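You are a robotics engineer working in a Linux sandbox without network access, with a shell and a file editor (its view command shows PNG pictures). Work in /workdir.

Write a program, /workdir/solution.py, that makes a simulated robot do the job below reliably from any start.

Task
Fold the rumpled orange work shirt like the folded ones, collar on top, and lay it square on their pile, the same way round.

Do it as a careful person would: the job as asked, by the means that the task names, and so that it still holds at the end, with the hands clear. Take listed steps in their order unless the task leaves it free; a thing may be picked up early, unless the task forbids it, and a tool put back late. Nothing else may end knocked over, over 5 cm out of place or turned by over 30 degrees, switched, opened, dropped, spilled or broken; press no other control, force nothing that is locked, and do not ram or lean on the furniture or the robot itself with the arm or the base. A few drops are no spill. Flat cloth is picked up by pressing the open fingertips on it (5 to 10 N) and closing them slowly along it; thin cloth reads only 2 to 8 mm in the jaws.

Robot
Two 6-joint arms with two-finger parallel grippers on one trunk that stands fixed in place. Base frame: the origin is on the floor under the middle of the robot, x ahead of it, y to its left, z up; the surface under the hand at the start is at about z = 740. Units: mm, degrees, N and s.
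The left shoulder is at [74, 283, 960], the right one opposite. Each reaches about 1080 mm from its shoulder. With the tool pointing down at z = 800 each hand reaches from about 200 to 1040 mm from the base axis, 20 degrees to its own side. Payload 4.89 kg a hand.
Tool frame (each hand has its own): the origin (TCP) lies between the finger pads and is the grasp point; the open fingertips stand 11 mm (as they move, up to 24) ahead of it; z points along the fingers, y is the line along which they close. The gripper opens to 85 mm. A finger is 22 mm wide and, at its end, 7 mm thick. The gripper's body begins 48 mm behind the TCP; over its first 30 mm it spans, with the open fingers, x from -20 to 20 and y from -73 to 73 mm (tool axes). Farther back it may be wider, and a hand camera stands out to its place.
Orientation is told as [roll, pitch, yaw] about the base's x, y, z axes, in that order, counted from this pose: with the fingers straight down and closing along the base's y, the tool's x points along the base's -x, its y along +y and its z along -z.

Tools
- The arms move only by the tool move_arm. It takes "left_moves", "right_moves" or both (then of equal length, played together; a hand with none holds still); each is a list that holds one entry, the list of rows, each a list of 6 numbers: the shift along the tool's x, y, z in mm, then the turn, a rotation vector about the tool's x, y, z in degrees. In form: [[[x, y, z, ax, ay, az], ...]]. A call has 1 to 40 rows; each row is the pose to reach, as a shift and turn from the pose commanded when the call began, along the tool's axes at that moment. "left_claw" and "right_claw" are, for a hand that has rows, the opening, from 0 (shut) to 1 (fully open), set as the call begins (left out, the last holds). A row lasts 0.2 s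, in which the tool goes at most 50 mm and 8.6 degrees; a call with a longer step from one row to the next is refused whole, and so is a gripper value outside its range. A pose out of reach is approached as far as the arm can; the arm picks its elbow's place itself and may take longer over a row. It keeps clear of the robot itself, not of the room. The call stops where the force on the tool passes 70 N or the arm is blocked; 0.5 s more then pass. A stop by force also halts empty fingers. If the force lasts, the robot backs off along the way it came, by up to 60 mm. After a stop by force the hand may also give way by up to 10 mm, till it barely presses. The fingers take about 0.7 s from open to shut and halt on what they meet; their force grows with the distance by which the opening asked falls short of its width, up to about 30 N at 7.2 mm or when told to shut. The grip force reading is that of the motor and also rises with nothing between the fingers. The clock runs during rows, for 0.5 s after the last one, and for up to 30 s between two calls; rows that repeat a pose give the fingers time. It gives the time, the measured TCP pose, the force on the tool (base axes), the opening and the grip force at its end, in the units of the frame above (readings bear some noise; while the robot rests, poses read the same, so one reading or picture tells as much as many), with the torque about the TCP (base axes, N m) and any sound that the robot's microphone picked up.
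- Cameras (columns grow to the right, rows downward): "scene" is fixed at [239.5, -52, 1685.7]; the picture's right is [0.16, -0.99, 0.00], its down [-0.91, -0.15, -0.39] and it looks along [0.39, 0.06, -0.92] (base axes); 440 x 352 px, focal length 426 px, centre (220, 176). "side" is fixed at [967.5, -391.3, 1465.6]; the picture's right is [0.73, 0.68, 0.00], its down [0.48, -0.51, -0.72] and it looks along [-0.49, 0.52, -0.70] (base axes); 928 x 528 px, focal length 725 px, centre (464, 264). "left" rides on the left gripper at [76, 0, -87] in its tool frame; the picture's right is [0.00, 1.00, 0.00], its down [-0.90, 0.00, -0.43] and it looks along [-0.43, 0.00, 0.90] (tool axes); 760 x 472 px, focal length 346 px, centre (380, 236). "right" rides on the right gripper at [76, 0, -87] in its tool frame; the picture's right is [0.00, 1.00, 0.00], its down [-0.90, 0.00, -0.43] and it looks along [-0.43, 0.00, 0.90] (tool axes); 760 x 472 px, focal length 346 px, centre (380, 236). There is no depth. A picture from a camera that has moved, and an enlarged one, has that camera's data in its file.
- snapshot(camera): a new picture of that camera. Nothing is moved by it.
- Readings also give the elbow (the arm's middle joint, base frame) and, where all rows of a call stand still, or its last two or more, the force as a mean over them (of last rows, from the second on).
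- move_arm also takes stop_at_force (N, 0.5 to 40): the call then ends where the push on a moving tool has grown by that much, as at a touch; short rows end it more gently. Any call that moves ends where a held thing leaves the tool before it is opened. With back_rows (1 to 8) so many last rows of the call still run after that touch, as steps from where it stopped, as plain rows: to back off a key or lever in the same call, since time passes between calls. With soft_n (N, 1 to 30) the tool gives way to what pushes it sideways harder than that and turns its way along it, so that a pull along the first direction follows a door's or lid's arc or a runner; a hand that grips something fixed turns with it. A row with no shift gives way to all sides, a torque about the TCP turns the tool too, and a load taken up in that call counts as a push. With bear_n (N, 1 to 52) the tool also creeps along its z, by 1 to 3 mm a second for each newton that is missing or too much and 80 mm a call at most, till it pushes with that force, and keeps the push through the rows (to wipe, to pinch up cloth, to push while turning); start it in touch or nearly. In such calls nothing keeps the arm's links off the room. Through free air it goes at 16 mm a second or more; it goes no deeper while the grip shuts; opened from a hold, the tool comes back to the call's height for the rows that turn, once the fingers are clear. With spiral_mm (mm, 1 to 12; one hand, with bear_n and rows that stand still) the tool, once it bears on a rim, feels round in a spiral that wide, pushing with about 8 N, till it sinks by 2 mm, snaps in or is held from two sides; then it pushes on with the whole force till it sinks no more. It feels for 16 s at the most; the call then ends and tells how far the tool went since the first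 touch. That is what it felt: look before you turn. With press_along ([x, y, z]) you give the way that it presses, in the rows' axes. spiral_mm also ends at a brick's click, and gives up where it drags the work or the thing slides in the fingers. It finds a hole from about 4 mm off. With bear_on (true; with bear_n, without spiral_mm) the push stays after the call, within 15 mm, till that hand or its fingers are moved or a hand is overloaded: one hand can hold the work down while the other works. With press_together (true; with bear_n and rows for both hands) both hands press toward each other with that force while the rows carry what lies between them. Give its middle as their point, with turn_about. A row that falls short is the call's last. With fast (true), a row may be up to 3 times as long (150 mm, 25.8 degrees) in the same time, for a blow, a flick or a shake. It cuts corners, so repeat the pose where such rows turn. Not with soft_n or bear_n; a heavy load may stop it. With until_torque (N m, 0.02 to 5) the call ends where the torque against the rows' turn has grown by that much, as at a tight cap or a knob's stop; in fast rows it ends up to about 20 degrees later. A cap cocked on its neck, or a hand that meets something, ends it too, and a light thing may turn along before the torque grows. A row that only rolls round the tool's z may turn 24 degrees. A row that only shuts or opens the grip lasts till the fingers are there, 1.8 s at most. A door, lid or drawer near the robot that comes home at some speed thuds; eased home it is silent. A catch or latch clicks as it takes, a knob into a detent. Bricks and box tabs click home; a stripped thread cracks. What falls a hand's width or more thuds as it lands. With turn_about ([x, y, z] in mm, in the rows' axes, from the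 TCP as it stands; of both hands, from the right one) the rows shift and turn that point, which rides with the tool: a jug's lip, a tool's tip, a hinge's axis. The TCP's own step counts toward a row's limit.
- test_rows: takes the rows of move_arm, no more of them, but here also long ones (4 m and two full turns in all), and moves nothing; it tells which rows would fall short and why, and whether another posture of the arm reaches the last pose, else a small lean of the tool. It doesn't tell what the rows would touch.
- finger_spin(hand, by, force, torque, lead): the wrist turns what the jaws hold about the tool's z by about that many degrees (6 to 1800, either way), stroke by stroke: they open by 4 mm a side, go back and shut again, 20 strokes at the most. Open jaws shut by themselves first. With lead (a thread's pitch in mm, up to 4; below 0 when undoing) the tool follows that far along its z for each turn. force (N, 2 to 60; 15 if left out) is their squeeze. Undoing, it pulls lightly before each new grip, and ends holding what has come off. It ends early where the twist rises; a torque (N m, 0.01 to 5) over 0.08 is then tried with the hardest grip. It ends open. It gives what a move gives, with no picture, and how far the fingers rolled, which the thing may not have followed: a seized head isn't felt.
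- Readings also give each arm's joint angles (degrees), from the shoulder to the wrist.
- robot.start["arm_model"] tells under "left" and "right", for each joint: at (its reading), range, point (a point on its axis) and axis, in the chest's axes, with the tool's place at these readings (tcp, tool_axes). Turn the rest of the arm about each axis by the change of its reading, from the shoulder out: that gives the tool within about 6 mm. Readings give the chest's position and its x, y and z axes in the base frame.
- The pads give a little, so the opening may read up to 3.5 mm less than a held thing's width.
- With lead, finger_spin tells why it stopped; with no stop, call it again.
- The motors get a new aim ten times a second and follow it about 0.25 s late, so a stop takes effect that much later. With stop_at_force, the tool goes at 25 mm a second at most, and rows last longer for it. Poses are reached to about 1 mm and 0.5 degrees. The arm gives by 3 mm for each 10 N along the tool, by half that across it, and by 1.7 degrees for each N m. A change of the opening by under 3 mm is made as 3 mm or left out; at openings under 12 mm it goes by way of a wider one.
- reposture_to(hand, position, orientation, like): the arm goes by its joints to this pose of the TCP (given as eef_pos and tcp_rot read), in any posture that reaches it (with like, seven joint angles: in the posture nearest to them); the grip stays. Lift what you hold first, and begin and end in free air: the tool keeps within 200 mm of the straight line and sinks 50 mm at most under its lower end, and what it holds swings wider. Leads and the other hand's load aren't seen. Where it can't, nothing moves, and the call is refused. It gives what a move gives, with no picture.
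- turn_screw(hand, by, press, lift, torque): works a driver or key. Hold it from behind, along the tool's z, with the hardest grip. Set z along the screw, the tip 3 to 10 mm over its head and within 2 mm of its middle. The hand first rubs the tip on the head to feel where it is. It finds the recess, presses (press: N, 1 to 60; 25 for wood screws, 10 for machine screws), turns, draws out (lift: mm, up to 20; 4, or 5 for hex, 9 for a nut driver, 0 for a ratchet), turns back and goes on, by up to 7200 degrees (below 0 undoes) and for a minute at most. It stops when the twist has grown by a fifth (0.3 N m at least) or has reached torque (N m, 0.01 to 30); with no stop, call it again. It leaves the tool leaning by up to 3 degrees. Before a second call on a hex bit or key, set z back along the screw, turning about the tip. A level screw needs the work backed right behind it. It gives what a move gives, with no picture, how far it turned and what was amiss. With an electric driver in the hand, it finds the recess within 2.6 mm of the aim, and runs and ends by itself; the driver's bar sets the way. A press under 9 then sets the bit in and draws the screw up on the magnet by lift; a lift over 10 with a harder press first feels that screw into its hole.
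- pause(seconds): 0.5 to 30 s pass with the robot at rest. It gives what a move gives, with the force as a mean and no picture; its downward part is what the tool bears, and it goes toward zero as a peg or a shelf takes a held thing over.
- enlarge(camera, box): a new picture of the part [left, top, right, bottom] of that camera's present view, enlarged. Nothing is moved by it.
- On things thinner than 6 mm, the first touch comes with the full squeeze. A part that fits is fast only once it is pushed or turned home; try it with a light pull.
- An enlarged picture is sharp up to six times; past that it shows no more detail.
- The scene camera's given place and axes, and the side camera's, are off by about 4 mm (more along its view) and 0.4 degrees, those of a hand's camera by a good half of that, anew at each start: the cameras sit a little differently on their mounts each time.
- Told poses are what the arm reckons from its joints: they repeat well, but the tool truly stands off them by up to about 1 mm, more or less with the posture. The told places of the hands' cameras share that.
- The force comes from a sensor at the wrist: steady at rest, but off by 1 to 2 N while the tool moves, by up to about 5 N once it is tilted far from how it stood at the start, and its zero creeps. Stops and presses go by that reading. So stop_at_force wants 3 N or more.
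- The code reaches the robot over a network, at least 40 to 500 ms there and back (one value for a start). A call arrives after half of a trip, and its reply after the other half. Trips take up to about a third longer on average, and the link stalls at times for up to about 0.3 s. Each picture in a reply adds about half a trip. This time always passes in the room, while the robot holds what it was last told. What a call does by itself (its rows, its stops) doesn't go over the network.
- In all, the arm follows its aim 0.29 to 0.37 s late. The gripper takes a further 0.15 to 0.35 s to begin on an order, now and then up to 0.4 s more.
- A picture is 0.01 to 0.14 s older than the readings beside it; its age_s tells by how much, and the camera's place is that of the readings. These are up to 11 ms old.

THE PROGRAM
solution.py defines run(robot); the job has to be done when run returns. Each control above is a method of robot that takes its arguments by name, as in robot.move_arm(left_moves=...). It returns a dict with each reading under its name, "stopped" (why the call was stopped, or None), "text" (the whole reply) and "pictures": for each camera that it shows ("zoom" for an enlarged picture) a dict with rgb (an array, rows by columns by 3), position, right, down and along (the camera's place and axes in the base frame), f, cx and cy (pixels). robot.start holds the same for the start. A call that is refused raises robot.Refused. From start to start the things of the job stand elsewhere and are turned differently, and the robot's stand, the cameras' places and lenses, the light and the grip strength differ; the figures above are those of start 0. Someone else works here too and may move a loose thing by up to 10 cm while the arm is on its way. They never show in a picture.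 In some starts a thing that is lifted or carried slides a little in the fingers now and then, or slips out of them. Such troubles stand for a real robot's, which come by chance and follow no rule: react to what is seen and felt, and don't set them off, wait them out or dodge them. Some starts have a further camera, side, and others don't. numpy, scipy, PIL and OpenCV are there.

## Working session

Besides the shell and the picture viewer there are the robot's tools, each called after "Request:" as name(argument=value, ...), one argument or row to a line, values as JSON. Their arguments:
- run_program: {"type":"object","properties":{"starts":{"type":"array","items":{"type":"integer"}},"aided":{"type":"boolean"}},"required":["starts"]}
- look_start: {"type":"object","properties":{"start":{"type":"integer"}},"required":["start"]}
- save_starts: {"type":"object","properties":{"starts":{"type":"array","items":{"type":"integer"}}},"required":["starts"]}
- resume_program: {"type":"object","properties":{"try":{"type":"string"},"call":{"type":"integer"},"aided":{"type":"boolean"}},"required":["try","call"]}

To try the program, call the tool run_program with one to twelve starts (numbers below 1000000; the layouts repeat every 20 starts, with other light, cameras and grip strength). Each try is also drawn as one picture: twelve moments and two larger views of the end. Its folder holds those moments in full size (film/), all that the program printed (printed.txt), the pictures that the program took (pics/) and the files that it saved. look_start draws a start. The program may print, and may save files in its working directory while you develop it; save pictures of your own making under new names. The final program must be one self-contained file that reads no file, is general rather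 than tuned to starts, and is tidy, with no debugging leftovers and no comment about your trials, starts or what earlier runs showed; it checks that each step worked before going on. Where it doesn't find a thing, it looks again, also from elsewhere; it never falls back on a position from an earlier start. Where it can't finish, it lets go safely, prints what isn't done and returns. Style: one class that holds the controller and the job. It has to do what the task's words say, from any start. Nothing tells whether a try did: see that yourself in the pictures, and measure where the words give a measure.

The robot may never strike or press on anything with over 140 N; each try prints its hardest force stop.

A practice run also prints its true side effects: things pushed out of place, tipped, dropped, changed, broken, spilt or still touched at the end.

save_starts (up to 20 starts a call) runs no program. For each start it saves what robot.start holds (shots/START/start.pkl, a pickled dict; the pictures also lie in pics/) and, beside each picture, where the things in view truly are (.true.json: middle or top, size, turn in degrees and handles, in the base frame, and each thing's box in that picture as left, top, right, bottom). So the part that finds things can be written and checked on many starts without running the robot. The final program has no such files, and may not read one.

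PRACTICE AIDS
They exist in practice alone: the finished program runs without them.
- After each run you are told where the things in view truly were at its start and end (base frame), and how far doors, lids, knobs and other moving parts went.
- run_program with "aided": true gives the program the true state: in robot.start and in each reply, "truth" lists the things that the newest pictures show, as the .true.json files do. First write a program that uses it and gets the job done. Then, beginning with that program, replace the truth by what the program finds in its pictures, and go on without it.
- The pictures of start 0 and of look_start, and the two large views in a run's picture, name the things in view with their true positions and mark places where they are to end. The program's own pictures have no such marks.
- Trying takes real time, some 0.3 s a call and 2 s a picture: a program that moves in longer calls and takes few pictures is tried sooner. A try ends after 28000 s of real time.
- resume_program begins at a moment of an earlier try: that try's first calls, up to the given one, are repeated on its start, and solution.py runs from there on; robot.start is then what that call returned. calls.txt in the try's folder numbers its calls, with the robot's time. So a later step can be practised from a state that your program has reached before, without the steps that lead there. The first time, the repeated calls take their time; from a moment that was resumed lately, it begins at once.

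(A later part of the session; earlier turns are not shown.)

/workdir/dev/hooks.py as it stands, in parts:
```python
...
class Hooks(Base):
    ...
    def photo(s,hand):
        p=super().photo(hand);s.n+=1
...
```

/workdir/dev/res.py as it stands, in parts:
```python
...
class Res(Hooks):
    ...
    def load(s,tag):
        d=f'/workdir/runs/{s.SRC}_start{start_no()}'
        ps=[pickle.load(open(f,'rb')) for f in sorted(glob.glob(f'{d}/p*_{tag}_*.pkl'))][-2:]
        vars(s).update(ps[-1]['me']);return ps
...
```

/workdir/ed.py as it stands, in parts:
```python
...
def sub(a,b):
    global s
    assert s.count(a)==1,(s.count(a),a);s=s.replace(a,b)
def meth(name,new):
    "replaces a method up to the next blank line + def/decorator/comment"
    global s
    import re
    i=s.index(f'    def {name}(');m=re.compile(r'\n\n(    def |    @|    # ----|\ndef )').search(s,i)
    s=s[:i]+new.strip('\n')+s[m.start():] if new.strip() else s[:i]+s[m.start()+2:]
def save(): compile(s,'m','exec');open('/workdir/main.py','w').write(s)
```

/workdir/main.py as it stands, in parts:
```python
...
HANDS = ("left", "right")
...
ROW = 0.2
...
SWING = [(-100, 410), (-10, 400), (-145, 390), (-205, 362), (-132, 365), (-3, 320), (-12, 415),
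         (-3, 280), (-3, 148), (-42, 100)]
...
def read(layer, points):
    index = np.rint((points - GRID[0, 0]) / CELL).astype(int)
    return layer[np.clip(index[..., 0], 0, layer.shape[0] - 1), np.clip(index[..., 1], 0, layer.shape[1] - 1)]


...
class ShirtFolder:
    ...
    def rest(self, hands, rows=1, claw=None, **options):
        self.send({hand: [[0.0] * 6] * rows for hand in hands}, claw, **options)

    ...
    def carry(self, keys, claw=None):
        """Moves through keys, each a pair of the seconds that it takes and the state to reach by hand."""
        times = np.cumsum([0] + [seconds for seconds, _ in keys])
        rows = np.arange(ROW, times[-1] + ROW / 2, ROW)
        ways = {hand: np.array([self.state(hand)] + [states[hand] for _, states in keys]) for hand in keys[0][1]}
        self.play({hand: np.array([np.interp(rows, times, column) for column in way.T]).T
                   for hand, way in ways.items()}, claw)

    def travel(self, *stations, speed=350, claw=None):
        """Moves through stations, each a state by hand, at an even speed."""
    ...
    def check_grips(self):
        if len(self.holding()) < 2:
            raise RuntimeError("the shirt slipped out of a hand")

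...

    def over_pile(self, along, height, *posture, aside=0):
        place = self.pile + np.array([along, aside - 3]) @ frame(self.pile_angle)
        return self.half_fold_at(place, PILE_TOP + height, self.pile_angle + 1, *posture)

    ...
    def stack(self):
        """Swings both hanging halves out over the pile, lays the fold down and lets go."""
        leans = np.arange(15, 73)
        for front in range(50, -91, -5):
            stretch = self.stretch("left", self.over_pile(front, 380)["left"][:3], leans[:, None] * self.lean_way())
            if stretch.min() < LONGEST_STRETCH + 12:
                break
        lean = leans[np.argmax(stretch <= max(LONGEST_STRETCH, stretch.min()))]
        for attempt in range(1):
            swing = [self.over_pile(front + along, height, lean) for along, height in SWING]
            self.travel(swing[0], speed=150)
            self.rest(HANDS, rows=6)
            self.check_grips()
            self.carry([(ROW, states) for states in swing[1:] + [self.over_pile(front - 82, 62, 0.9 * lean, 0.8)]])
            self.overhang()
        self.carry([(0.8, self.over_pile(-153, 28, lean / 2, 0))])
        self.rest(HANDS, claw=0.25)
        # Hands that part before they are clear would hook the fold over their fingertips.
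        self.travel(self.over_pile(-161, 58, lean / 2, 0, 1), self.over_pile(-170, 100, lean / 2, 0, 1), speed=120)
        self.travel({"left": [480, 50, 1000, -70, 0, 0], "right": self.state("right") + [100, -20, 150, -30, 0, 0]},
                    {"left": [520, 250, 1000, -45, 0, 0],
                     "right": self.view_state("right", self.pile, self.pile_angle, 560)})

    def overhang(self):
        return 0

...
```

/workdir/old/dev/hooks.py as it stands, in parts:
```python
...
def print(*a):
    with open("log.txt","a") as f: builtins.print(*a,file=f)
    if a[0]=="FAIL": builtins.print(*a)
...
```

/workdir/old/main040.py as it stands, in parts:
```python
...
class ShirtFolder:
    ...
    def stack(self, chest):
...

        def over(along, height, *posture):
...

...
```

```bash
cd /workdir && cat mk.sh rs.sh; ls . dev old; cat dev/g0.py; cat dev/r2.py; cat dev/g9.py
```

```text
#!/bin/bash
cd /workdir; python3 mk.py $1; date
#!/bin/bash
# rs.sh try devfile "python line"
cd /workdir; python3 - <<F
import pickle,glob
m=pickle.load(open(glob.glob('runs/$1/*end_right.pkl')[0],'rb'))['me']
open('solution.py','w').write(open('main.py').read()+open('dev/$2.py').read()+f"\nPILE={[*map(float,m['pile']),m['pile_angle']]}\n$3\n")
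F
.:
all.py
chain.py
crop.py
dev
dry.py
ed.py
last.sh
lay.pkl
lay.py
lg.py
m.png
m2.png
main.py
mk.py
mk.sh
mont.py
ms.py
o3.txt
old
opt.py
opt3.py
p.txt
pics
pv.py
rs.sh
runs
rv.py
seq.py
sheet.py
shots
solution.py
start0
t1.py
t10.py
t11.py
t12.py
t13.py
t14.py
t2.py
t3.py
t4.py
t5.py
t6.py
t7.py
t8.py
t8b.py
t9.py
top.py
tr.py
truth.txt
two.py
variant.py

dev:
arm.py
e1.py
e10.py
e2.py
e3.py
e4.py
e5.py
e6.py
e7.py
e8.py
e9.py
f1.py
f2.py
g0.py
g1.py
g10.py
g11.py
g2.py
g3.py
g4.py
g5.py
g6.py
g7.py
g8.py
g9.py
hooks.py
job.py
kin.py
lib.py
r1.py
r2.py
res.py
see.py

old:
dev
main027.py
main028.py
main029.py
main030.py
main031.py
main033.py
main038.py
main039.py
main040.py
sol020.py

def run(robot):
    import pickle,glob,os
    s=ShirtFolder(robot);ims=[]
    s.pile,s.pile_angle,s.table_edge=np.array(PILE[:2]),PILE[2],300
    def top():
        s.travel({"right": s.view_state("right", s.pile, s.pile_angle, 560)})
        r=robot.snapshot(camera='right');p=r['pictures']['right'];t=r['truth']
        f=lambda v:((np.array(v)[...,:2]-s.pile)@frame(s.pile_angle).T).round().astype(int).tolist()
        print('mid',f(t[0]['centre']),'neck',f(t[0]['neck']),'own',f(t[0]['own_corners']),'rect',f(t[0]['corners']),t[0]['top_z'])
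        X,Y=np.meshgrid(np.arange(230,-230,-1.2),np.arange(210,-210,-1.2),indexing='ij');P=np.dstack([s.pile+np.dstack([X,Y])@frame(s.pile_angle),X*0+795])
        r=P-p['position'];dd=np.maximum(r@p['along'],1);a,b=r@p['right']/dd,r@p['down']/dd
        im=cv2.remap(p['rgb'],(p['cx']+p['f']*a-.5).astype('f4'),(p['cy']+p['f']*b-.5).astype('f4'),1)
        cv2.polylines(im,[np.c_[(210-FOLDED[:,1])/1.2,(230-FOLDED[:,0])/1.2].astype('i4')],1,(0,255,255));ims.append(im)
    def tug(along,across,d,force):
        spot=s.pile+np.array([along,across])@frame(s.pile_angle)
        st=lambda h:{'right':s.touch_state('right',h,spot,s.pile_angle+90)}
        s.travel(st(150),st(90),claw=.8);s.travel(st(42),speed=60)
        s.rest(['right'],bear_n=force);print('z',s.state('right')[2],s.reading['right_wrist_force'])
        way=s.pose('right')[1].T@np.r_[d*heading(s.pile_angle+90),0]
        s.send({'right':[np.r_[way*k/5,0,0,0].tolist() for k in(1,2,3,4,5,5)]},bear_n=force);print('z',s.state('right')[2],s.reading['right_wrist_force'])
        s.travel({'right':s.shifted(0,0,70)['right']},speed=120)
    def side():
        ac=heading(s.pile_angle+90)
        s.travel({'left':np.r_[s.pile+330*ac,1000,s.pile_angle-90,-40*ac]},{'left':np.r_[s.pile+300*ac,850,s.pile_angle-90,-72*ac]})
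        im=robot.snapshot(camera='left')['pictures']['left']['rgb'][60:360,140:620];ims.append(cv2.resize(im,(620,384))[::-1,::-1])
        s.travel({'left':np.r_[s.pile+400*ac,1000,s.pile_angle-90,-40*ac]})
    side();top()
    for a in TUGS: tug(*a);top()
    cv2.imwrite('look.png',np.hstack(ims)[...,::-1])
#HOOKS
import traceback
SL={401:('spread_by_hem>lay_out',1,.8,'right'),404:('spread_by_hem>lay_out',2,.5,'left'),406:('fold_sides',1,.9,'right'),409:('fold_sides',1,.9,'left'),412:('stack',3,.4,'right'),414:('stack',3,.99,'left')}
class X(Hooks):
    cnt=0
    def send(s,rows,claw=None,**o):
        tag='>'.join(f.name for f in traceback.extract_stack() if f.name in('spread_by_hem','lay_out','fold_sides','stack','pinch','tauten','locate_pile')).replace('spread_by_hem>spread_by_hem','spread_by_hem').replace('fold_sides>fold_sides','fold_sides').replace('stack>stack','stack')
        t,k,f,h=SL[start_no()]
        if tag==t:
            s.cnt+=1
            if s.cnt==k:
                super().send({a:r[:max(1,int(len(r)*f))] for a,r in rows.items()},claw,**o)
                Base.rest(s,[h],claw=.5);Base.rest(s,[h],claw=0);log('  ! SLIP');raise RuntimeError('slip')
        super().send(rows,claw,**o)
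ShirtFolder=X
```

```bash
cd /workdir && sed -n 305,550p main.py
```

```text
            if not set(grips) <= set(self.holding()):
                raise RuntimeError("a pinch caught no cloth")
            grips = {hand: grip for hand, grip in grips.items() if self.reading[hand + "_opening"] < least}
            if not grips or attempt == 2:
                return
            self.rest(grips, claw=claw, **press)

    def tauten(self, force, widest):
        """Parts the hands till the cloth between them pulls with force; gives half their distance at that pull."""
        left, right = self.state("left"), self.state("right")
        span = np.linalg.norm((left - right)[:2])
        way = (left - right)[:2] / span
        extra, extras, pulls = -24, [], []
        while True:
            apart = np.r_[way * extra / 2, 0, 0, 0, 0]
            self.play({"left": [left + apart] * 3, "right": [right - apart] * 3})
            self.check_grips()
            forces = np.subtract(self.reading["right_wrist_force"], self.reading["left_wrist_force"])
            extras.append(extra)
            pulls.append(forces[:2] @ way / 2)
            if pulls[-1] >= pulls[0] + force:
                return (span + np.interp(pulls[0] + force, pulls[-2:], extras[-2:])) / 2
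            if span + extra >= widest:
                return (span + extra) / 2
            extra += 26 if pulls[-1] < pulls[0] + 0.7 else 12

    # ---- Seeing

    def plan(self, picture, z):
        """Redraws a hand camera's picture on the level z, leaving out what the fingers may hide."""
        ray = np.dstack([GRID, np.full(GRID.shape[:2], z)]) - picture["position"]
        depth = np.maximum(ray @ picture["along"], 1)
        across, down = ray @ picture["right"] / depth, ray @ picture["down"] / depth
        column = (picture["cx"] + picture["f"] * across - 0.5).astype(np.float32)
        row = (picture["cy"] + picture["f"] * down - 0.5).astype(np.float32)
        rows, columns = picture["rgb"].shape[:2]
        seen = (column >= 0) & (column <= columns - 1) & (row >= 0) & (row <= rows - 1)
        seen &= down < 0.07 + 0.5 * np.maximum(np.abs(across) - 0.42, 0)
        red, green, blue = cv2.split(cv2.remap(picture["rgb"].astype(np.float32), column, row, cv2.INTER_LINEAR))
        warmth = (red - blue) / (red + green + blue + 20)
        orange = (warmth > 0.16) & (red - green > 0.42 * (red - blue))
        overexposed = (warmth > 0.11) & (red > 240) & (GRID[..., 0] > (self.table_edge or 0))
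        return {"seen": seen, "orange": grow(grow(seen & (orange | overexposed), -2), 2), "warmth": warmth}

    @staticmethod
    def merge(plans):
        return {layer: np.any([plan[layer] for plan in plans], axis=0) for layer in ("seen", "orange")}

    def look(self, hand, z):
        return self.plan(self.photo(hand), z)

    def photo(self, hand):
        return self.robot.snapshot(camera=hand)["pictures"][hand]

    def overview(self):
        """The plan of the place where the shirt was laid, and of the table beside it if it isn't there."""
        plans = []
        for aside in (0, -300, 150):
            self.travel({hand: self.view_state(hand, self.shirt_place + [0, aside + 185 * SIDE[hand]], -90, 530)
                         for hand in HANDS})
            plans += [self.look(hand, TABLE + 4) for hand in HANDS]
            if self.beside_pile(self.merge(plans)).sum() * CELL ** 2 > 30000:
                return self.merge(plans)
        raise RuntimeError("the shirt is not in view")

    def find_table_edge(self, plan):
        """The near edge is where the floor's colour last gives way to the table's cooler one."""
        bare = plan["seen"] & ~grow(plan["orange"], 70) & (np.abs(GRID[..., 1]) < 560)
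        rows = np.flatnonzero(bare.sum(axis=1) > 20)
        x = GRID[rows, 0, 0]
        tint = np.array([np.percentile(plan["warmth"][row][bare[row]], 35) for row in rows])
        cools = tint[:-6] - tint[6:] > 0.025
        self.table_edge = x[:-6][cools & (x[:-6] < 520)].max(initial=x[0])

    @staticmethod
    def match_folded(plan, centre, angles, span, step):
        """Score, centre and angle of the best match with a folded shirt's colours within span of centre."""
        def lattice(*halves):
            ticks = [step * np.arange(-(half // step), half // step + 1) for half in halves]
            return np.stack(np.meshgrid(*ticks, indexing="ij"), axis=-1)

        local, window = lattice(210, 170), lattice(210 + span, 170 + span)
        shape = np.zeros(local.shape[:2], np.uint8)
        cv2.fillPoly(shape, [np.rint((FOLDED - local[0, 0])[:, ::-1] / step).astype(np.int32)], 1)
        stripes = (local[..., 0] <= -132) | (np.abs(local[..., 0] + 70) <= 22)
        pattern = (np.where((shape > 0) & ~stripes, 1, -1) / shape.size).astype(np.float32)
        signs = (2 * plan["orange"] - plan["seen"]).astype(np.float32)
        best = (-np.inf,)
        for angle in angles:
            scores = cv2.matchTemplate(read(signs, centre + window @ frame(angle)), pattern, cv2.TM_CCORR)
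            scores = cv2.GaussianBlur(scores, (0, 0), 5 / step)
            if scores.max() > best[0]:
                shift = window[np.unravel_index(scores.argmax(), scores.shape)] - local[0, 0]
                best = (scores.max(), centre + shift @ frame(angle), float(angle))
        return best

    def beside_pile(self, plan):
        local = np.abs((GRID - self.pile) @ frame(self.pile_angle).T)
        return plan["orange"] & ~((local[..., 0] < 215) & (local[..., 1] < 160))

    def shirt_mask(self, plan):
        """The largest orange thing beside the pile, with its stripes."""
        whole = bridged(self.beside_pile(plan))
        if not whole.any():
            raise RuntimeError("the shirt is not in view")
        _, labels, stats, _ = cv2.connectedComponentsWithStats(whole.astype(np.uint8))
        return labels == 1 + stats[1:, cv2.CC_STAT_AREA].argmax()

    def find_stripes(self, plan):
        """The points that lie at least STRIPE_MARGIN inside the shirt's stripes."""
        return GRID[grow(self.shirt_mask(plan) & plan["seen"] & ~plan["orange"], -STRIPE_MARGIN)]

    @staticmethod
    def stripe_edges(local):
        """Where along the shirt the pair of stripes begins and ends, and by how much it is turned."""
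        places = np.arange(-90, 91, 10)
        pair = local[np.abs(local[:, 0] - np.median(local[:, 0])) < 130]
        slopes, (lower, upper) = np.transpose([fit_line(places, edge) for edge in extent(pair[:, ::-1], places)])
        return lower - STRIPE_MARGIN, upper + STRIPE_MARGIN, -np.degrees(np.arctan(slopes.mean()))

    def can_pinch(self, spots, yaw, margin):
        """Whether the hands reach these spots on the table and keep clear of each other there."""
        poses = {}
        for hand, spot in spots.items():
            state = self.touch_state(hand, 2, spot, yaw)
            if spot[0] < self.table_edge or self.stretch(hand, state[:3], state[4:])[0] > LONGEST_STRETCH + 15:
                return False
            axes = self.tool_axes(yaw, state[4:])
            poses[hand] = (state[:3] - TIP * axes[:, 2], axes)
        return self.clearance(poses) > margin

    def find_hem(self, plan):
        """The hem's corners by the hand that is to take them, the way it faces, and whether the stripes are up."""
        shirt = self.shirt_mask(plan)
        orange = shirt & plan["orange"]
        vertices = outline(shirt, 8)
        best, best_score = None, 0.87
        for left, right in vertices[np.argwhere(np.abs(cdist(vertices, vertices) - HEM_WIDTH + 20) < 60)]:
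            facing = bar_turn(left, right)
            out, side = frame(facing)
            line = np.linspace(right + 20 * side, left - 20 * side, 40)
            flanks = np.linspace(20, 120, 10)[:, None] * out
            inside = np.r_[line - 30 * out, left - 25 * side - flanks, right + 25 * side - flanks]
            outside = np.r_[line + 50 * out, left + 25 * side - flanks, right - 25 * side - flanks]
            score = read(orange, inside).mean() - read(shirt, outside).mean()
            score -= read(~plan["seen"], line + 15 * out).mean() + abs(np.linalg.norm(left - right) - HEM_WIDTH) / 600
            face_up = max(read(shirt & ~orange, line - depth * out).mean() for depth in range(300, 400, 10)) > 0.4
            corners = dict(zip(HANDS, (right, left) if face_up else (left, right)))
            turn = bar_turn(corners["left"], corners["right"])
            if score > best_score and abs(turn) < 111 and self.can_pinch(corners, turn, 15):
                best, best_score = (corners, facing, face_up), score
        return best

    def find_corner(self, plan, corner, facing, side):
        """From close by: a hem corner (side 1 is left of the way the hem faces), and the way it faces there."""
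        points = GRID[self.shirt_mask(plan) & plan["orange"]]
        for _ in range(2):
            axes = frame(facing) * [[1], [side]]
            local = (points - corner) @ axes.T
            local = local[np.abs(local).max(axis=1) < 110]
            if len(local) < 200:
                raise RuntimeError("a hem corner is no longer where it was")
            tip = local[local.sum(axis=1).argmax()]
            places = tip[1] - np.arange(10, 70, 4)
            slope, offset = fit_line(places, extent(local[:, ::-1], places)[1])
            seam = np.median(extent(local, tip[0] - np.arange(8, 30, 4))[1])
            corner = corner + np.array([slope * seam + offset, seam]) @ axes
            facing -= side * np.degrees(np.arctan(slope))
            if np.isnan(corner).any() or tip.max() > 100 or not read(plan["seen"], corner + np.array([8, 8]) @ axes):
                raise RuntimeError("a hem corner is no longer where it was")
        return corner, facing

    def find_loose_grips(self, plan, both_hands):
        """On a shirt whose hem doesn't show: grips on the sharpest corners of its trailing end."""
        shirt = self.shirt_mask(plan)
        spots = outline(grow(shirt, -18) & (GRID[..., 0] > self.table_edge + 35), 4)
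        bluntness = read(cv2.GaussianBlur((shirt | ~plan["seen"]).astype(np.float32), (0, 0), 40 / CELL), spots)
        cost = bluntness + spots[:, 1] / 5000 + 0.12 * (spots[:, 1] > spots[:, 1].max() - 120)
        pairs = np.argwhere(np.abs(cdist(spots, spots) - 430) < 200) if both_hands else []
        for pair in sorted(pairs, key=lambda pair: cost[pair].sum())[:6]:
            left, right = spots[pair]
            turn = bar_turn(left, right)
            if -95 < turn < 85 and self.can_pinch({"left": left, "right": right}, turn, 50):
                return {"left": (left, turn), "right": (right, turn)}
        spot = spots[cost.argmin()]
        return {"left" if spot[1] > 200 else "right": (spot, -45)}

    @staticmethod
    def body_axis(mask, first, last):
        """The middle of the hem, the way to the collar (from the sides between first and last) and the mask there."""
        points, angle = GRID[mask], -90
        for _ in range(3):
            local = points @ frame(angle).T
            hem = np.percentile(local[:, 0], 1) - 6
            places = hem + np.linspace(first, last, 30)
            slope, offset = fit_line(places, extent(local, places).mean(axis=0))
            origin = np.array([hem, slope * hem + offset]) @ frame(angle)
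            angle += np.degrees(np.arctan(slope))
        return origin, angle, (points - origin) @ frame(angle).T

    @staticmethod
    def find_collar(local):
        """How far aside the collar lies, and by how much its outline differs from a smooth one."""
        places, across = np.arange(-200, 201, CELL), np.arange(-112, 113, CELL)
        top = np.nan_to_num(extent(local[:, ::-1], places)[1])
        smooth = np.interp(across, FOLDED[1:-1, 1], FOLDED[1:-1, 0])
        fits = []
        for aside in np.arange(-80, 81, CELL):
            gap = np.interp(across + aside, places, top) - smooth
            fits.append((np.std(gap - np.polyval(np.polyfit(across, gap, 1), across)), aside))
        return min(fits)[::-1]

    def find_side_fold(self, plan):
        """The spots at hem and shoulder on the far side fold; None unless the shirt is spread out face up."""
        origin, angle, local = self.body_axis(self.shirt_mask(plan), 70, 300)
        aside, misfit = self.find_collar(local)
        places = np.array([126, 129 + aside]) + self.allowance / 2
        (hem, _), (_, shoulder) = extent(local[:, ::-1], places)
        stripe_area = len(self.find_stripes(plan)) * CELL ** 2
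        width = np.ptp(extent(local, [100, 200, 300]), axis=0).min()
        if abs(angle + 90) < 20 and width > 390 and shoulder - hem > 570 and misfit < 6 and stripe_area > 10000:
            return origin + np.c_[[hem + 19, shoulder - 20], places] @ frame(angle)
        return None

    def find_chest(self, plan):
        """The middle of the chest; None unless the shirt lies face up with both sides folded under."""
        origin, angle, local = self.body_axis(self.shirt_mask(plan), 60, 600)
        widths = np.ptp(extent(local, np.arange(80, 600, 20)), axis=0)
        even = 235 < np.median(widths) and widths.max() < 320 and abs(self.find_collar(local)[0]) < 30
        if even and abs(angle - STRIP_ANGLE) < 15 and len(self.find_stripes(plan)) * CELL ** 2 > 6000:
            return origin + 440 * heading(angle)
        return None

    def find_half_fold(self, plan):
        """The middle of the half fold (just below the stripes), the way to the collar and the strip's width there."""
        points, stripes = GRID[self.shirt_mask(plan)], self.find_stripes(plan)
        centre, angle = np.median(stripes, axis=0), STRIP_ANGLE
        for _ in range(2):
            lower, _, skew = self.stripe_edges((stripes - centre) @ frame(angle).T)
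            places = np.arange(-10, 261, 10)
            sides = extent((points - centre) @ frame(angle).T, lower - 10 + places)
            slope, aside = fit_line(places, sides.mean(axis=0))
            centre = centre + np.array([lower - 10, aside]) @ frame(angle)
            angle += (skew + np.degrees(np.arctan(slope))) / 2
        width = np.ptp(sides[:, :2].mean(axis=1))
        if not 230 < width < 320:
```

```bash
cd /workdir && cat mk.py dev/hooks.py ed.py ms.py lg.py all.py t13.py tr.py; ls runs | tail -30
```

```text
# builds solution.py from main.py, dev hooks and dev/<name>.py, whose "#SUB old ==> new" lines patch main.py
import sys
s=open('/workdir/main.py').read()
if sys.argv[1]!='final':
    g=open(f'/workdir/dev/{sys.argv[1]}.py').read()
    for l in g.split('\n'):
        if l.startswith('#SUB '):
            a,b=l[5:].split(' ==> ');assert s.count(a)==1,(s.count(a),a);s=s.replace(a,b)
    open('/workdir/variant.py','w').write(s+'\nimport os\ndef start_no(): return int(os.environ.get("N",0))\nlog=lambda *a:0\n'+g.split('#HOOKS')[0])
    s+=open('/workdir/dev/hooks.py').read()+g
else: open('/workdir/variant.py','w').write(s)
compile(s,'s','exec');open('/workdir/solution.py','w').write(s)


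import os,time,pickle,builtins
def log(*a):
    with open("log.txt","a") as f: builtins.print(*a,file=f)
def start_no(): return int(os.getcwd().split('start')[-1]) if 'start' in os.getcwd() else 0
Base=ShirtFolder
class Hooks(Base):
    n=0;tag='survey'
    def note(s,tag):
        l=s.reading
        log(f"[{tag}] t={l['time_s']}",*(f"| {s.state(h)[:3].round().astype(int).tolist()} o={l[h+'_opening']} g={l[h+'_finger_force']:.0f}".replace(', ',',') for h in HANDS))
    def photo(s,hand):
        p=super().photo(hand);s.n+=1
        pickle.dump(dict(p,me={k:v for k,v in vars(s).items() if k not in('robot','reading','mishaps')},states={h:s.state(h) for h in HANDS}),open(f"p{s.n:02d}_{s.tag}_{hand}.pkl",'wb'));return p
    def locate_pile(s):
        s.tag='pile';r=super().locate_pile();log('   pile',r,s.pile.round(),s.pile_angle,s.table_edge);return r
    def spread_by_hem(s,*a): s.tag='hem';log('   hem',*a);return super().spread_by_hem(*a)
    def overview(s): s.tag='strip' if s.tag=='fold' else 'flat';return super().overview()
    def fold_sides(s,*a): s.tag='fold';return super().fold_sides(*a)
    def lift_half_fold(s,*a): s.tag='chest';return super().lift_half_fold(*a)
    def follow_pile(s):
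        s.tag='over';s.pull0=s.pull();s.note('over');p=s.pile;super().follow_pile()
        if p is not s.pile: log('  ! pile moved',s.pile-p)
    def inspect(s): s.tag='end';return super().inspect()
    def pull(s):
        w=(s.state('left')-s.state('right'))[:2];return round(np.array(s.reading['right_wrist_force'])[:2]@w/np.linalg.norm(w),1)
    def find_loose_grips(s,p,**k): r=super().find_loose_grips(p,**k);log('  ! loose',[(g[0].tolist(),round(g[1])) for g in r.values()]);return r
    def find_half_fold(s,p): r=super().find_half_fold(p);log('   w',round(r[2]));return r
    def rest(s,hands,rows=1,claw=None,**o):
        if claw and o: s.note('thin')
        elif claw and claw<.2: s.note('weak')
        super().rest(hands,rows,claw,**o)
        if rows==6: log('  ! pull',s.pull0,s.pull(),'lean',s.state('left')[4:].round())
    def pinch(s,*a,**k): super().pinch(*a,**k);s.note('pinch')
    def tauten(s,*a): r=super().tauten(*a);log('   half',round(r));return r
ShirtFolder=Hooks
s=open('/workdir/main.py').read()
def sub(a,b):
    global s
    assert s.count(a)==1,(s.count(a),a);s=s.replace(a,b)
def meth(name,new):
    "replaces a method up to the next blank line + def/decorator/comment"
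    global s
    import re
    i=s.index(f'    def {name}(');m=re.compile(r'\n\n(    def |    @|    # ----|\ndef )').search(s,i)
    s=s[:i]+new.strip('\n')+s[m.start():] if new.strip() else s[:i]+s[m.start()+2:]
def save(): compile(s,'m','exec');open('/workdir/main.py','w').write(s)
# measures strips and end outlines: python3 ms.py run
import cv2,numpy as np,glob,sys,os,pickle
import main as S
L=pickle.load(open('lay.pkl','rb'))
N=sys.argv[1] if len(sys.argv)>1 and sys.argv[1]!='-' else sorted(os.listdir('runs'))[-1][:3]
F=S.ShirtFolder.__new__(S.ShirtFolder);F.table_edge=None
f=lambda a:' '.join('%4.0f'%v for v in a)
for d in sorted(glob.glob(f'runs/{N}_*'),key=lambda d:int(d.split('start')[1])):
    n=int(d.split('start')[1]);F.pile,F.pile_angle=np.array(L[n%20]['c'])[:2],L[n%20]['a']
    ld=lambda t,h:pickle.load(open(sorted(glob.glob(f'{d}/*_{t}_{h}.pkl'))[-1],'rb'))
    o=f'{n:4d}'
    try:
        pl=F.merge([F.plan(ld('strip',h),750) for h in S.HANDS]);m=F.shirt_mask(pl);og,a,loc=F.body_axis(m,60,600)
        top=loc[:,0].max();c=F.find_collar(loc)[0];e=S.extent(loc,[40,150,top-385,top-170,top-60])
        o+=f' len {top:.0f} w {f(np.ptp(e,axis=0))} collar {c:3.0f}'
        pl=F.plan(ld('end','right'),795);loc=(S.GRID[pl['orange']]-F.pile)@S.frame(F.pile_angle).T;loc=loc[(abs(loc)<230).all(1)]
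        e=S.extent(loc,[-112,-20,40,90,125])
        o+=f' | L {f(e[1])} R {f(-e[0])} | max {loc[:,1].max():.0f} {-loc[:,1].min():.0f} far {loc[:,0].max():.0f}'
    except IndexError: pass
    print(o)
import glob,sys,os,re
N=sys.argv[1] if len(sys.argv)>1 else sorted(os.listdir('runs'))[-1][:3]
for d in sorted(glob.glob(f'runs/{N}_*'),key=lambda d:int(d.split('start')[1])):
    o=[]
    for l in (open(d+'/log.txt') if os.path.exists(d+'/log.txt') else []):
        m=re.match(r'\[(pinch|thin|over)\]',l)
        if m: o.append(m[1].replace('pinch','p')+':'+','.join(a+'/'+b for a,b in re.findall(r'o=(\S+) g=(\S+)',l)))
        if l.startswith(("   w ","   half",'FAIL','  TEXT','  !')): o.append(l.strip()[:70])
    print(d.split('start')[1],*o)
# one row per start: flat, strip, end (pile frame)
import cv2,numpy as np,glob,sys,os,pickle
from rv import view
from top import rect
from pv import inframe
L=pickle.load(open('lay.pkl','rb'))
N=sys.argv[1] if len(sys.argv)>1 and sys.argv[1]!='-' else sorted(os.listdir('runs'))[-1][:3]
tags=sys.argv[2].split(',') if len(sys.argv)>2 else ['flat','strip','end'];cols=int(sys.argv[3]) if len(sys.argv)>3 else 2
Hh=int(sys.argv[4]) if len(sys.argv)>4 else 300
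F=np.array([(-178,-139),(145,-139),(160,-85),(174,-72),(156,-35),(156,35),(174,72),(160,85),(145,139),(-178,139)],float)
ims=[]
for d in sorted(glob.glob(f'runs/{N}_*'),key=lambda d:int(d.split('start')[1])):
    n=int(d.split('start')[1]);row=[]
    ld=lambda t,h:pickle.load(open(sorted(glob.glob(f'{d}/*_{t}_{h}.pkl'))[-1],'rb'))
    for t in tags:
        try:
            if t=='end':
                res=480/Hh;im=rect(inframe(ld(t,'right'),L[n%20]['c'],L[n%20]['a']),795,res,240,-240,210,-210)
                cv2.polylines(im,[(([210,240]-F[:,::-1])/res).astype('i4')],True,(255,255,0),1)
            else:
                l,r=ld(t,'left'),ld(t,'right');x=l['position'][0]+l['along'][0]*600;res=740/Hh;a=370 if t=='flat' else 250;z=742 if t=='flat' else 750;cut=l['position'][1]-310
                im=np.hstack([rect(l,z,res,x+a,x-a,cut+390,cut),rect(r,z,res,x+a,x-a,cut,cut-(400 if t=='flat' else 380))])
                if t=='strip': im=np.rot90(im).copy();im=cv2.resize(im,(int(im.shape[1]*Hh/im.shape[0]),Hh))
        except IndexError: im=np.zeros((Hh,100,3),'u1')
        row.append(cv2.resize(im,(im.shape[1],Hh)))
    im=np.hstack(row);cv2.putText(im,str(n),(4,22),0,.7,(255,255,255),2);ims.append(im)
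w=max(i.shape[1] for i in ims);ims=[np.pad(i,((0,2),(0,w+4-i.shape[1]),(0,0))) for i in ims]
while len(ims)%cols: ims.append(ims[0]*0)
cv2.imwrite('m.png',np.vstack([np.hstack(ims[i:i+cols]) for i in range(0,len(ims),cols)]))
import numpy as np,glob,sys,pickle,re,cv2
import main as S
class Refused(Exception): pass
L=pickle.load(open('lay.pkl','rb'));F=S.ShirtFolder.__new__(S.ShirtFolder)
for d in sorted(sum([glob.glob(f'runs/{r}_*') for r in sys.argv[1:]],[])):
    n=int(d.split('start')[1]);ld=lambda t,h,i=-1:pickle.load(open(sorted(glob.glob(f'{d}/*_{t}_{h}.pkl'))[i],'rb'))
    try: e=ld('end','right')
    except IndexError: continue
    vars(F).update(ld('chest','right')['me']);c,a,w=F.find_half_fold(F.plan(ld('chest','right'),750))
    c2=[]
    for h in S.HANDS:
        pl=F.plan(ld('strip',h),750);loc=(S.GRID[F.shirt_mask(pl)]-c)@S.frame(a).T;c2.append(S.extent(loc,[0,10]).mean())
    vars(F).update(e['me']);pe=(F.pile-L[n%20]['c'][:2])@S.frame(F.pile_angle).T
    o=ld('over','right')['states'];sp=np.linalg.norm((o['left']-o['right'])[:2])
    pl=F.plan(e,797);loc=(S.GRID-F.pile)@S.frame(F.pile_angle).T;org=pl['orange']&(abs(loc)<300).all(2)
    st=loc[S.grow(S.bridged(org)&~org,-8)];st=st[st[:,0]>-105];lo,up,sk=F.stripe_edges(st)
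    col=F.find_collar(loc[org]+[500,0])[0]
    print(f'{n:6d} L{n%20:2d} pile err {pe[0]:4.0f} {pe[1]:4.0f} {F.pile_angle-L[n%20]["a"]:4.1f} | a {a:5.1f} othercams {c2[0]:4.0f} {c2[1]:4.0f} span-{sp-(w-138):3.0f}| stripe {lo:.0f} {up:.0f} mid {(st[:,1].min()+st[:,1].max())/2:4.0f} skew {sk:4.1f} collar {col:3.0f}',re.findall(r'lean.*',open(d+'/log.txt').read())[-1])
# true offsets: lines "run start mid_x mid_y top_x top_y" in truth.txt
import numpy as np,pickle,sys,re,main as S
L=pickle.load(open('lay.pkl','rb'))
T={0:(710,-471,-97),1:(700,-436,-92),2:(750,-348,-104),3:(774,-449,-98),4:(737,-434,-83),5:(491,-420,-97),6:(628,-426,-88),7:(702,-536,-78),8:(656,-427,-75),9:(417,-514,-92),10:(751,-522,-85),11:(673,-249,-84),12:(629,-480,-74),13:(650,-423,-92),14:(575,-339,-84),15:(622,-498,-85),16:(645,-483,-99),18:(565,-294,-80),19:(693,-502,-101)}
R=[]
for l in open('truth.txt'):
    r,*v=l.split()
    if r not in sys.argv[1:]: continue
    for n,mx,my,tx,ty in np.array(v,int).reshape(-1,5):
        k=n%20;c,a=(np.array(T[k][:2]),T[k][2]+90) if k in T else (L[k]['c'][:2],L[k]['a'])
        m,t=(np.array([[mx,my],[tx,ty]])-c)@S.frame(a).T
        lg=open(f'runs/{r}_start{n}/log.txt').read();ln=np.hypot(*map(float,re.findall(r'lean \[(.*)\]',lg)[-1].split()))
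        R.append((ln,n,k,*m,*t,np.degrees(np.arctan2(*(t-m)[::-1]))))
R=np.array(sorted(R))
for r in R: print('lean %2.0f %6d L%2d mid %4.0f %3.0f top %4.0f %3.0f turn %4.1f'%tuple(r))
for k in(3,4,5,6,7): p=np.polyfit(R[:,0],R[:,k],1);print(k,np.polyval(p,[20,70]).round(1),(R[:,k]-np.polyval(p,R[:,0])).std().round(1))
039_start620016
039_start77703
039_start777717
039_start888815
039_start999903
040_start6000
040_start6001
040_start6003
040_start6004
040_start6007
040_start6008
040_start6010
040_start6012
040_start6015
040_start6018
040_start6019
040_start6027
041_start268
041_start311
041_start6000
041_start6001
041_start6015
041_start6018
041_start6027
041_start999903
042_start999903
043_start999903
044_start999903
045_start999903
046_start6000
```

```bash
cd /workdir && python3 - <<'E'
from ed import *
sub('''        for attempt in range(1):
            swing = [self.over_pile(front + along, height, lean) for along, height in SWING]
            self.travel(swing[0], speed=150)
            self.rest(HANDS, rows=6)
            self.check_grips()
            self.carry([(ROW, states) for states in swing[1:] + [self.over_pile(front - 82, 62, 0.9 * lean, 0.8)]])
            self.overhang()
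        self.carry([(0.8, self.over_pile(-153, 28, lean / 2, 0))])
''','''        swing = [self.over_pile(front + along, height, lean) for along, height in SWING]
        swing.append(self.over_pile(front - 82, 62, 0.9 * lean, 0.8))
        self.travel(swing[0], speed=150)
        self.rest(HANDS, rows=6)
        self.check_grips()
        self.carry([(ROW, states) for states in swing[1:]] + [(0.8, self.over_pile(-153, 28, lean / 2, 0))])
''')
meth('overhang','')
sub("*posture, aside=0):\n        place = self.pile + np.array([along, aside - 3])","*posture):\n        place = self.pile + np.array([along, -3])")
save()
E
diff main.py old/main040.py; cp main.py old/main047.py; cat dev/g10.py dev/g11.py; ./rs.sh 040_start6000 r2 "TUGS=[(70,112,-22,6),(110,112,-15,6)]"
```

```text
112c112
<         self.table_edge = self.held = None
---
>         self.table_edge = None
664,678c664,675
<     def lean_way(self):
<         """The way that the left hand leans over the pile: mostly along the fold, so as not to tip it."""
<         return heading(min(bearing(self.pile - ARM_BASE["left"][:2]) - 7, self.pile_angle - 55))
< 
<     def half_fold_at(self, place, z, turn, lean=0, sweep=1.0, apart=5):
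<         """The states that hold the middle of the half fold at place, with the left hand leaning by lean to reach."""
<         along, across = frame(turn)
<         cramped = np.clip((360 - place[0]) / 100, 0, 1)
<         states = {}
<         for hand in HANDS:
<             spot = place + (self.held[hand] + apart * SIDE[hand]) * across
<             tilt = lean * self.lean_way() if lean and hand == "left" else -SIDE[hand] * SPLAY[hand] * across
<             states[hand] = self.swept_state(hand, np.r_[spot, z], tilt - 34 * cramped * along, turn,
<                                             sweep * SWEEP[hand])
<         return states
---
>     def stack(self, chest):
>         """Lifts the strip at its half fold and swings both halves out over the pile."""
>         def fold(place, z, turn, lean=0, sweep=1.0, apart=5):
>             along, across = frame(turn)
>             cramped = np.clip((360 - place[0]) / 100, 0, 1)
>             states = {}
>             for hand in HANDS:
>                 spot = place + (held[hand] + apart * SIDE[hand] + lean / 7 - 4) * across
>                 tilt = lean * lean_way if lean and hand == "left" else -SIDE[hand] * SPLAY[hand] * across
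>                 states[hand] = self.swept_state(hand, np.r_[spot, z], tilt - 34 * cramped * along, turn,
>                                                 sweep * SWEEP[hand])
>             return states
680,687c677,680
<     def over_pile(self, along, height, *posture):
<         place = self.pile + np.array([along, -3]) @ frame(self.pile_angle)
<         return self.half_fold_at(place, PILE_TOP + height, self.pile_angle + 1, *posture)
< 
<     def lift_half_fold(self, chest):
<         """Lifts the strip at its half fold and carries it over the pile."""
<         self.travel({"left": self.shifted(0, 80, 0)["left"],
<                      "right": self.view_state("right", chest, STRIP_ANGLE, 520)})
---
>         def over(along, height, *posture):
>             return fold(self.pile + along * heading(self.pile_angle), PILE_TOP + height, self.pile_angle + 1.5, *posture)
> 
>         self.travel({"left": self.shifted(0, 80, 0)["left"], "right": self.view_state("right", chest, STRIP_ANGLE, 520)})
699,706c692,696
<         self.held = {hand: (self.state(hand)[:2] - centre) @ heading(angle + 90) for hand in HANDS}
<         self.carry([(0.6, self.half_fold_at(centre, 870, angle)),
<                     (1.4, self.half_fold_at(centre - [40, 30], 1165, angle)),
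<                     (1.2, self.half_fold_at((centre + self.pile) / 2 + [-20, 100], 1200, -30)),
<                     (1.6, self.over_pile(-130, 410))])
< 
<     def stack(self):
<         """Swings both hanging halves out over the pile, lays the fold down and lets go."""
---
>         held = {hand: (self.state(hand)[:2] - centre) @ heading(angle + 90) for hand in HANDS}
>         self.carry([(0.6, fold(centre, 870, angle)), (1.4, fold(centre - [40, 30], 1165, angle)),
>                     (1.2, fold((centre + self.pile) / 2 + [-20, 100], 1200, -30)), (1.6, over(-130, 410))])
>         self.follow_pile()
>         lean_way = heading(min(bearing(self.pile - ARM_BASE["left"][:2]) - 7, self.pile_angle - 55))
709c699
<             stretch = self.stretch("left", self.over_pile(front, 380)["left"][:3], leans[:, None] * self.lean_way())
---
>             stretch = self.stretch("left", over(front, 380)["left"][:3], leans[:, None] * lean_way)
713,715c703,704
<         swing = [self.over_pile(front + along, height, lean) for along, height in SWING]
<         swing.append(self.over_pile(front - 82, 62, 0.9 * lean, 0.8))
<         self.travel(swing[0], speed=150)
---
>         swing = [over(front + along, height, lean) for along, height in SWING]
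>         self.travel(swing[0], speed=120)
718c707,708
<         self.carry([(ROW, states) for states in swing[1:]] + [(0.8, self.over_pile(-153, 28, lean / 2, 0))])
---
>         self.carry([(ROW, states) for states in swing[1:]]
>                    + [(ROW, over(front - 82, 62, 0.9 * lean, 0.8)), (0.8, over(-153, 28, lean / 2, 0))])
721c711
<         self.travel(self.over_pile(-161, 58, lean / 2, 0, 1), self.over_pile(-170, 100, lean / 2, 0, 1), speed=120)
---
>         self.travel(over(-161, 58, lean / 2, 0, 1), over(-170, 100, lean / 2, 0, 1), speed=120)
765,767c755
<                     self.lift_half_fold(chest)
<                     self.follow_pile()
<                     self.stack()
---
>                     self.stack(chest)
#SUB swing = [over(front + along, height, lean) for along, height in SWING] ==> swing = [over(front + along, height, lean) for along, height in SWING];__import__('sys').stdout.write(f'{self.robot.n}: {front} {lean} | ')
#SUB heading(min(bearing(self.pile - ARM_BASE["left"][:2]), ==> heading(min(bearing(self.pile - ARM_BASE["left"][:2]) - start_no(),
#SUB for attempt in range(1): ==> for attempt in range(3):
#HOOKS
class X(Hooks):
    def put_down(s): raise RuntimeError('stop')
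    def overhang(s):
        s.tag='land';[s.photo(h) for h in HANDS];s.note('land')
        r=s.robot.snapshot(camera='scene');cv2.imwrite(f'scene{s.n}.png',r['pictures']['scene']['rgb'][...,::-1]);pickle.dump(r.get('truth'),open(f'truth{s.n}.pkl','wb'))
ShirtFolder=X
```

Request:
resume_program(
  try="040_start6000",
  call=60,
  aided=true,
)

```text
start 6000: the program ran to its end; ended at 150 s after 19 calls; force stops 0; side effects: none; picture: runs/047_start6000/film.png
truly, at the start (base frame, mm): orange work shirt middle [629.0, 27.0, 759.0], its own corners (two of the hem, then the upper outer ends) [[885.0, 308.0, 742.0], [886.0, -183.0, 742.0], [582.0, -128.0, 741.0], [421.0, 181.0, 741.0]], the middle of its top edge [500.0, -132.0, 747.0], 52% lying open; folded work shirt middle [710.0, -471.0, 769.0], turned -97.0 degrees; folded work shirt middle [715.0, -471.0, 749.0], turned -99.0 degrees
truly, at the end (base frame, mm): orange work shirt middle [699.0, -456.0, 792.0], its own corners (two of the hem, then the upper outer ends) [[829.0, -329.0, 766.0], [823.0, -567.0, 790.0], [793.0, -488.0, 784.0], [812.0, -459.0, 786.0]], the middle of its top edge [881.0, -467.0, 781.0], 30% lying open
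mid [-11, 17] neck [171, 25] own [[105, 155], [125, -82], [86, -5], [103, 26]] rect [[162, -113], [141, 173], [-171, 138], [-171, -126]] 818.0
z 782.8000715850209 [-0.7, 0.7, 3.4]
z 780.6004653002649 [-0.4, 3.7, 5.1]
mid [-11, 16] neck [171, 24] own [[105, 156], [125, -82], [86, -6], [102, 24]] rect [[162, -113], [130, 176], [-169, 140], [-171, -126]] 819.0
z 782.2003221321855 [-0.6, 0.2, 3.2]
z 779.7007158449762 [-0.4, 3.7, 4.1]
mid [-11, 16] neck [172, 24] own [[105, 155], [124, -82], [86, -6], [102, 24]] rect [[161, -114], [131, 177], [-169, 140], [-171, -126]] 818.0
```

View /workdir/runs/047_start6000/look.png

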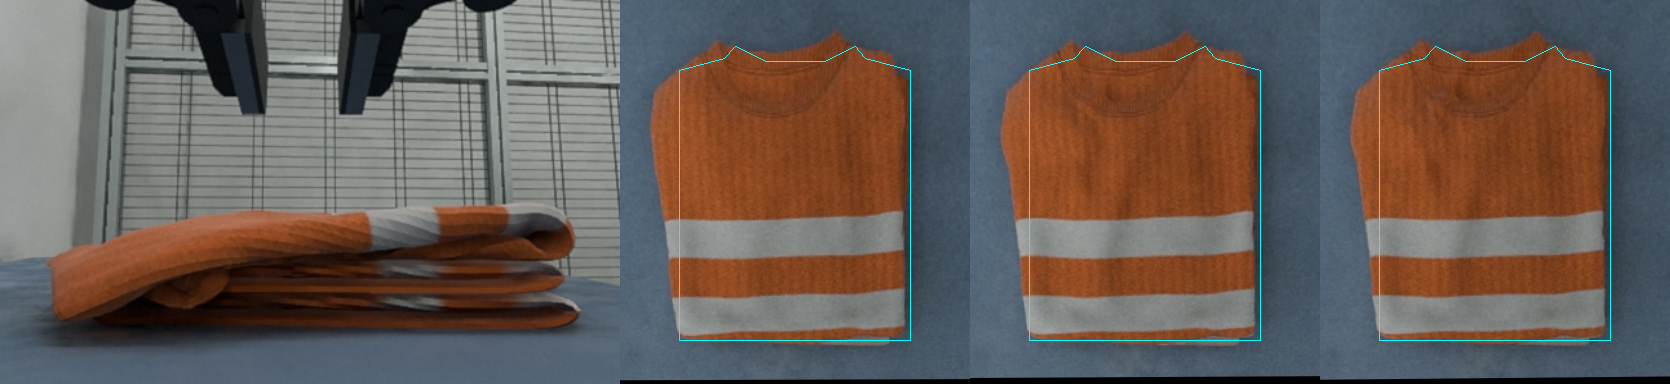

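```bash
cd /workdir && python3 - <<'E'
import pickle,glob
f=sorted(glob.glob('runs/041_start6000/truth*.pkl'))
print(f);print(pickle.load(open(f[-1],'rb')))
import json
print(open(glob.glob('shots/0/pics/*side*.true.json')[0]).read()[:2500] if glob.glob('shots/0/pics/*side*.true.json') else glob.glob('shots/0/*'))
E
python3 - <<'E'
s=open('/workdir/dev/hooks.py').read()
s=s.replace("p=super().photo(hand);s.n+=1\n        pickle.dump(dict(p,","r=s.robot.snapshot(camera=hand);p=r['pictures'][hand];s.n+=1\n        pickle.dump(dict(p,truth=r.get('truth'),")
open('/workdir/dev/hooks.py','w').write(s)
E
./mk.sh g0
```

```text
['runs/041_start6000/truth14.pkl', 'runs/041_start6000/truth16.pkl', 'runs/041_start6000/truth18.pkl']
[{'name': 'orange work shirt', 'centre': [779.0, -485.0, 800.0], 'corners': [[914.0, -653.0, 760.0], [947.0, -388.0, 769.0], [640.0, -348.0, 824.0], [619.0, -595.0, 844.0]], 'top_z': 865.0, 'own_corners': [[914.0, -427.0, 778.0], [886.0, -602.0, 764.0], [877.0, -506.0, 786.0], [904.0, -430.0, 793.0]], 'lies_open': 0.25, 'neck': [941.0, -505.0, 742.0]}, {'name': 'folded work shirt', 'centre': [709.0, -471.0, 769.0], 'size': [286.0, 372.0, 20.0], 'yaw': -97.0, 'tilt': 0, 'foot_top_z': [760.0, 779.0]}, {'name': 'folded work shirt', 'centre': [715.0, -471.0, 749.0], 'size': [286.0, 372.0, 20.0], 'yaw': -99.0, 'tilt': 0, 'foot_top_z': [736.0, 762.0]}]
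{"time_s": 0.0, "things": [{"name": "orange work shirt", "centre": [629.0, 27.0, 759.0], "corners": [[491.0, -128.0, 742.0], [886.0, -183.0, 742.0], [885.0, 308.0, 742.0], [420.0, 208.0, 742.0]], "top_z": 852.0, "own_corners": [[885.0, 308.0, 742.0], [886.0, -183.0, 742.0], [582.0, -128.0, 741.0], [421.0, 181.0, 741.0]], "lies_open": 0.52, "neck": [500.0, -132.0, 747.0], "box": [326, 231, 798, 528]}, {"name": "folded work shirt", "centre": [710.0, -471.0, 769.0], "size": [286.0, 372.0, 20.0], "yaw": -97.0, "tilt": 0, "foot_top_z": [760.0, 779.0]}, {"name": "folded work shirt", "centre": [715.0, -471.0, 749.0], "size": [286.0, 372.0, 20.0], "yaw": -99.0, "tilt": 0, "foot_top_z": [736.0, 762.0]}]}
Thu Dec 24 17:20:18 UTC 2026
```

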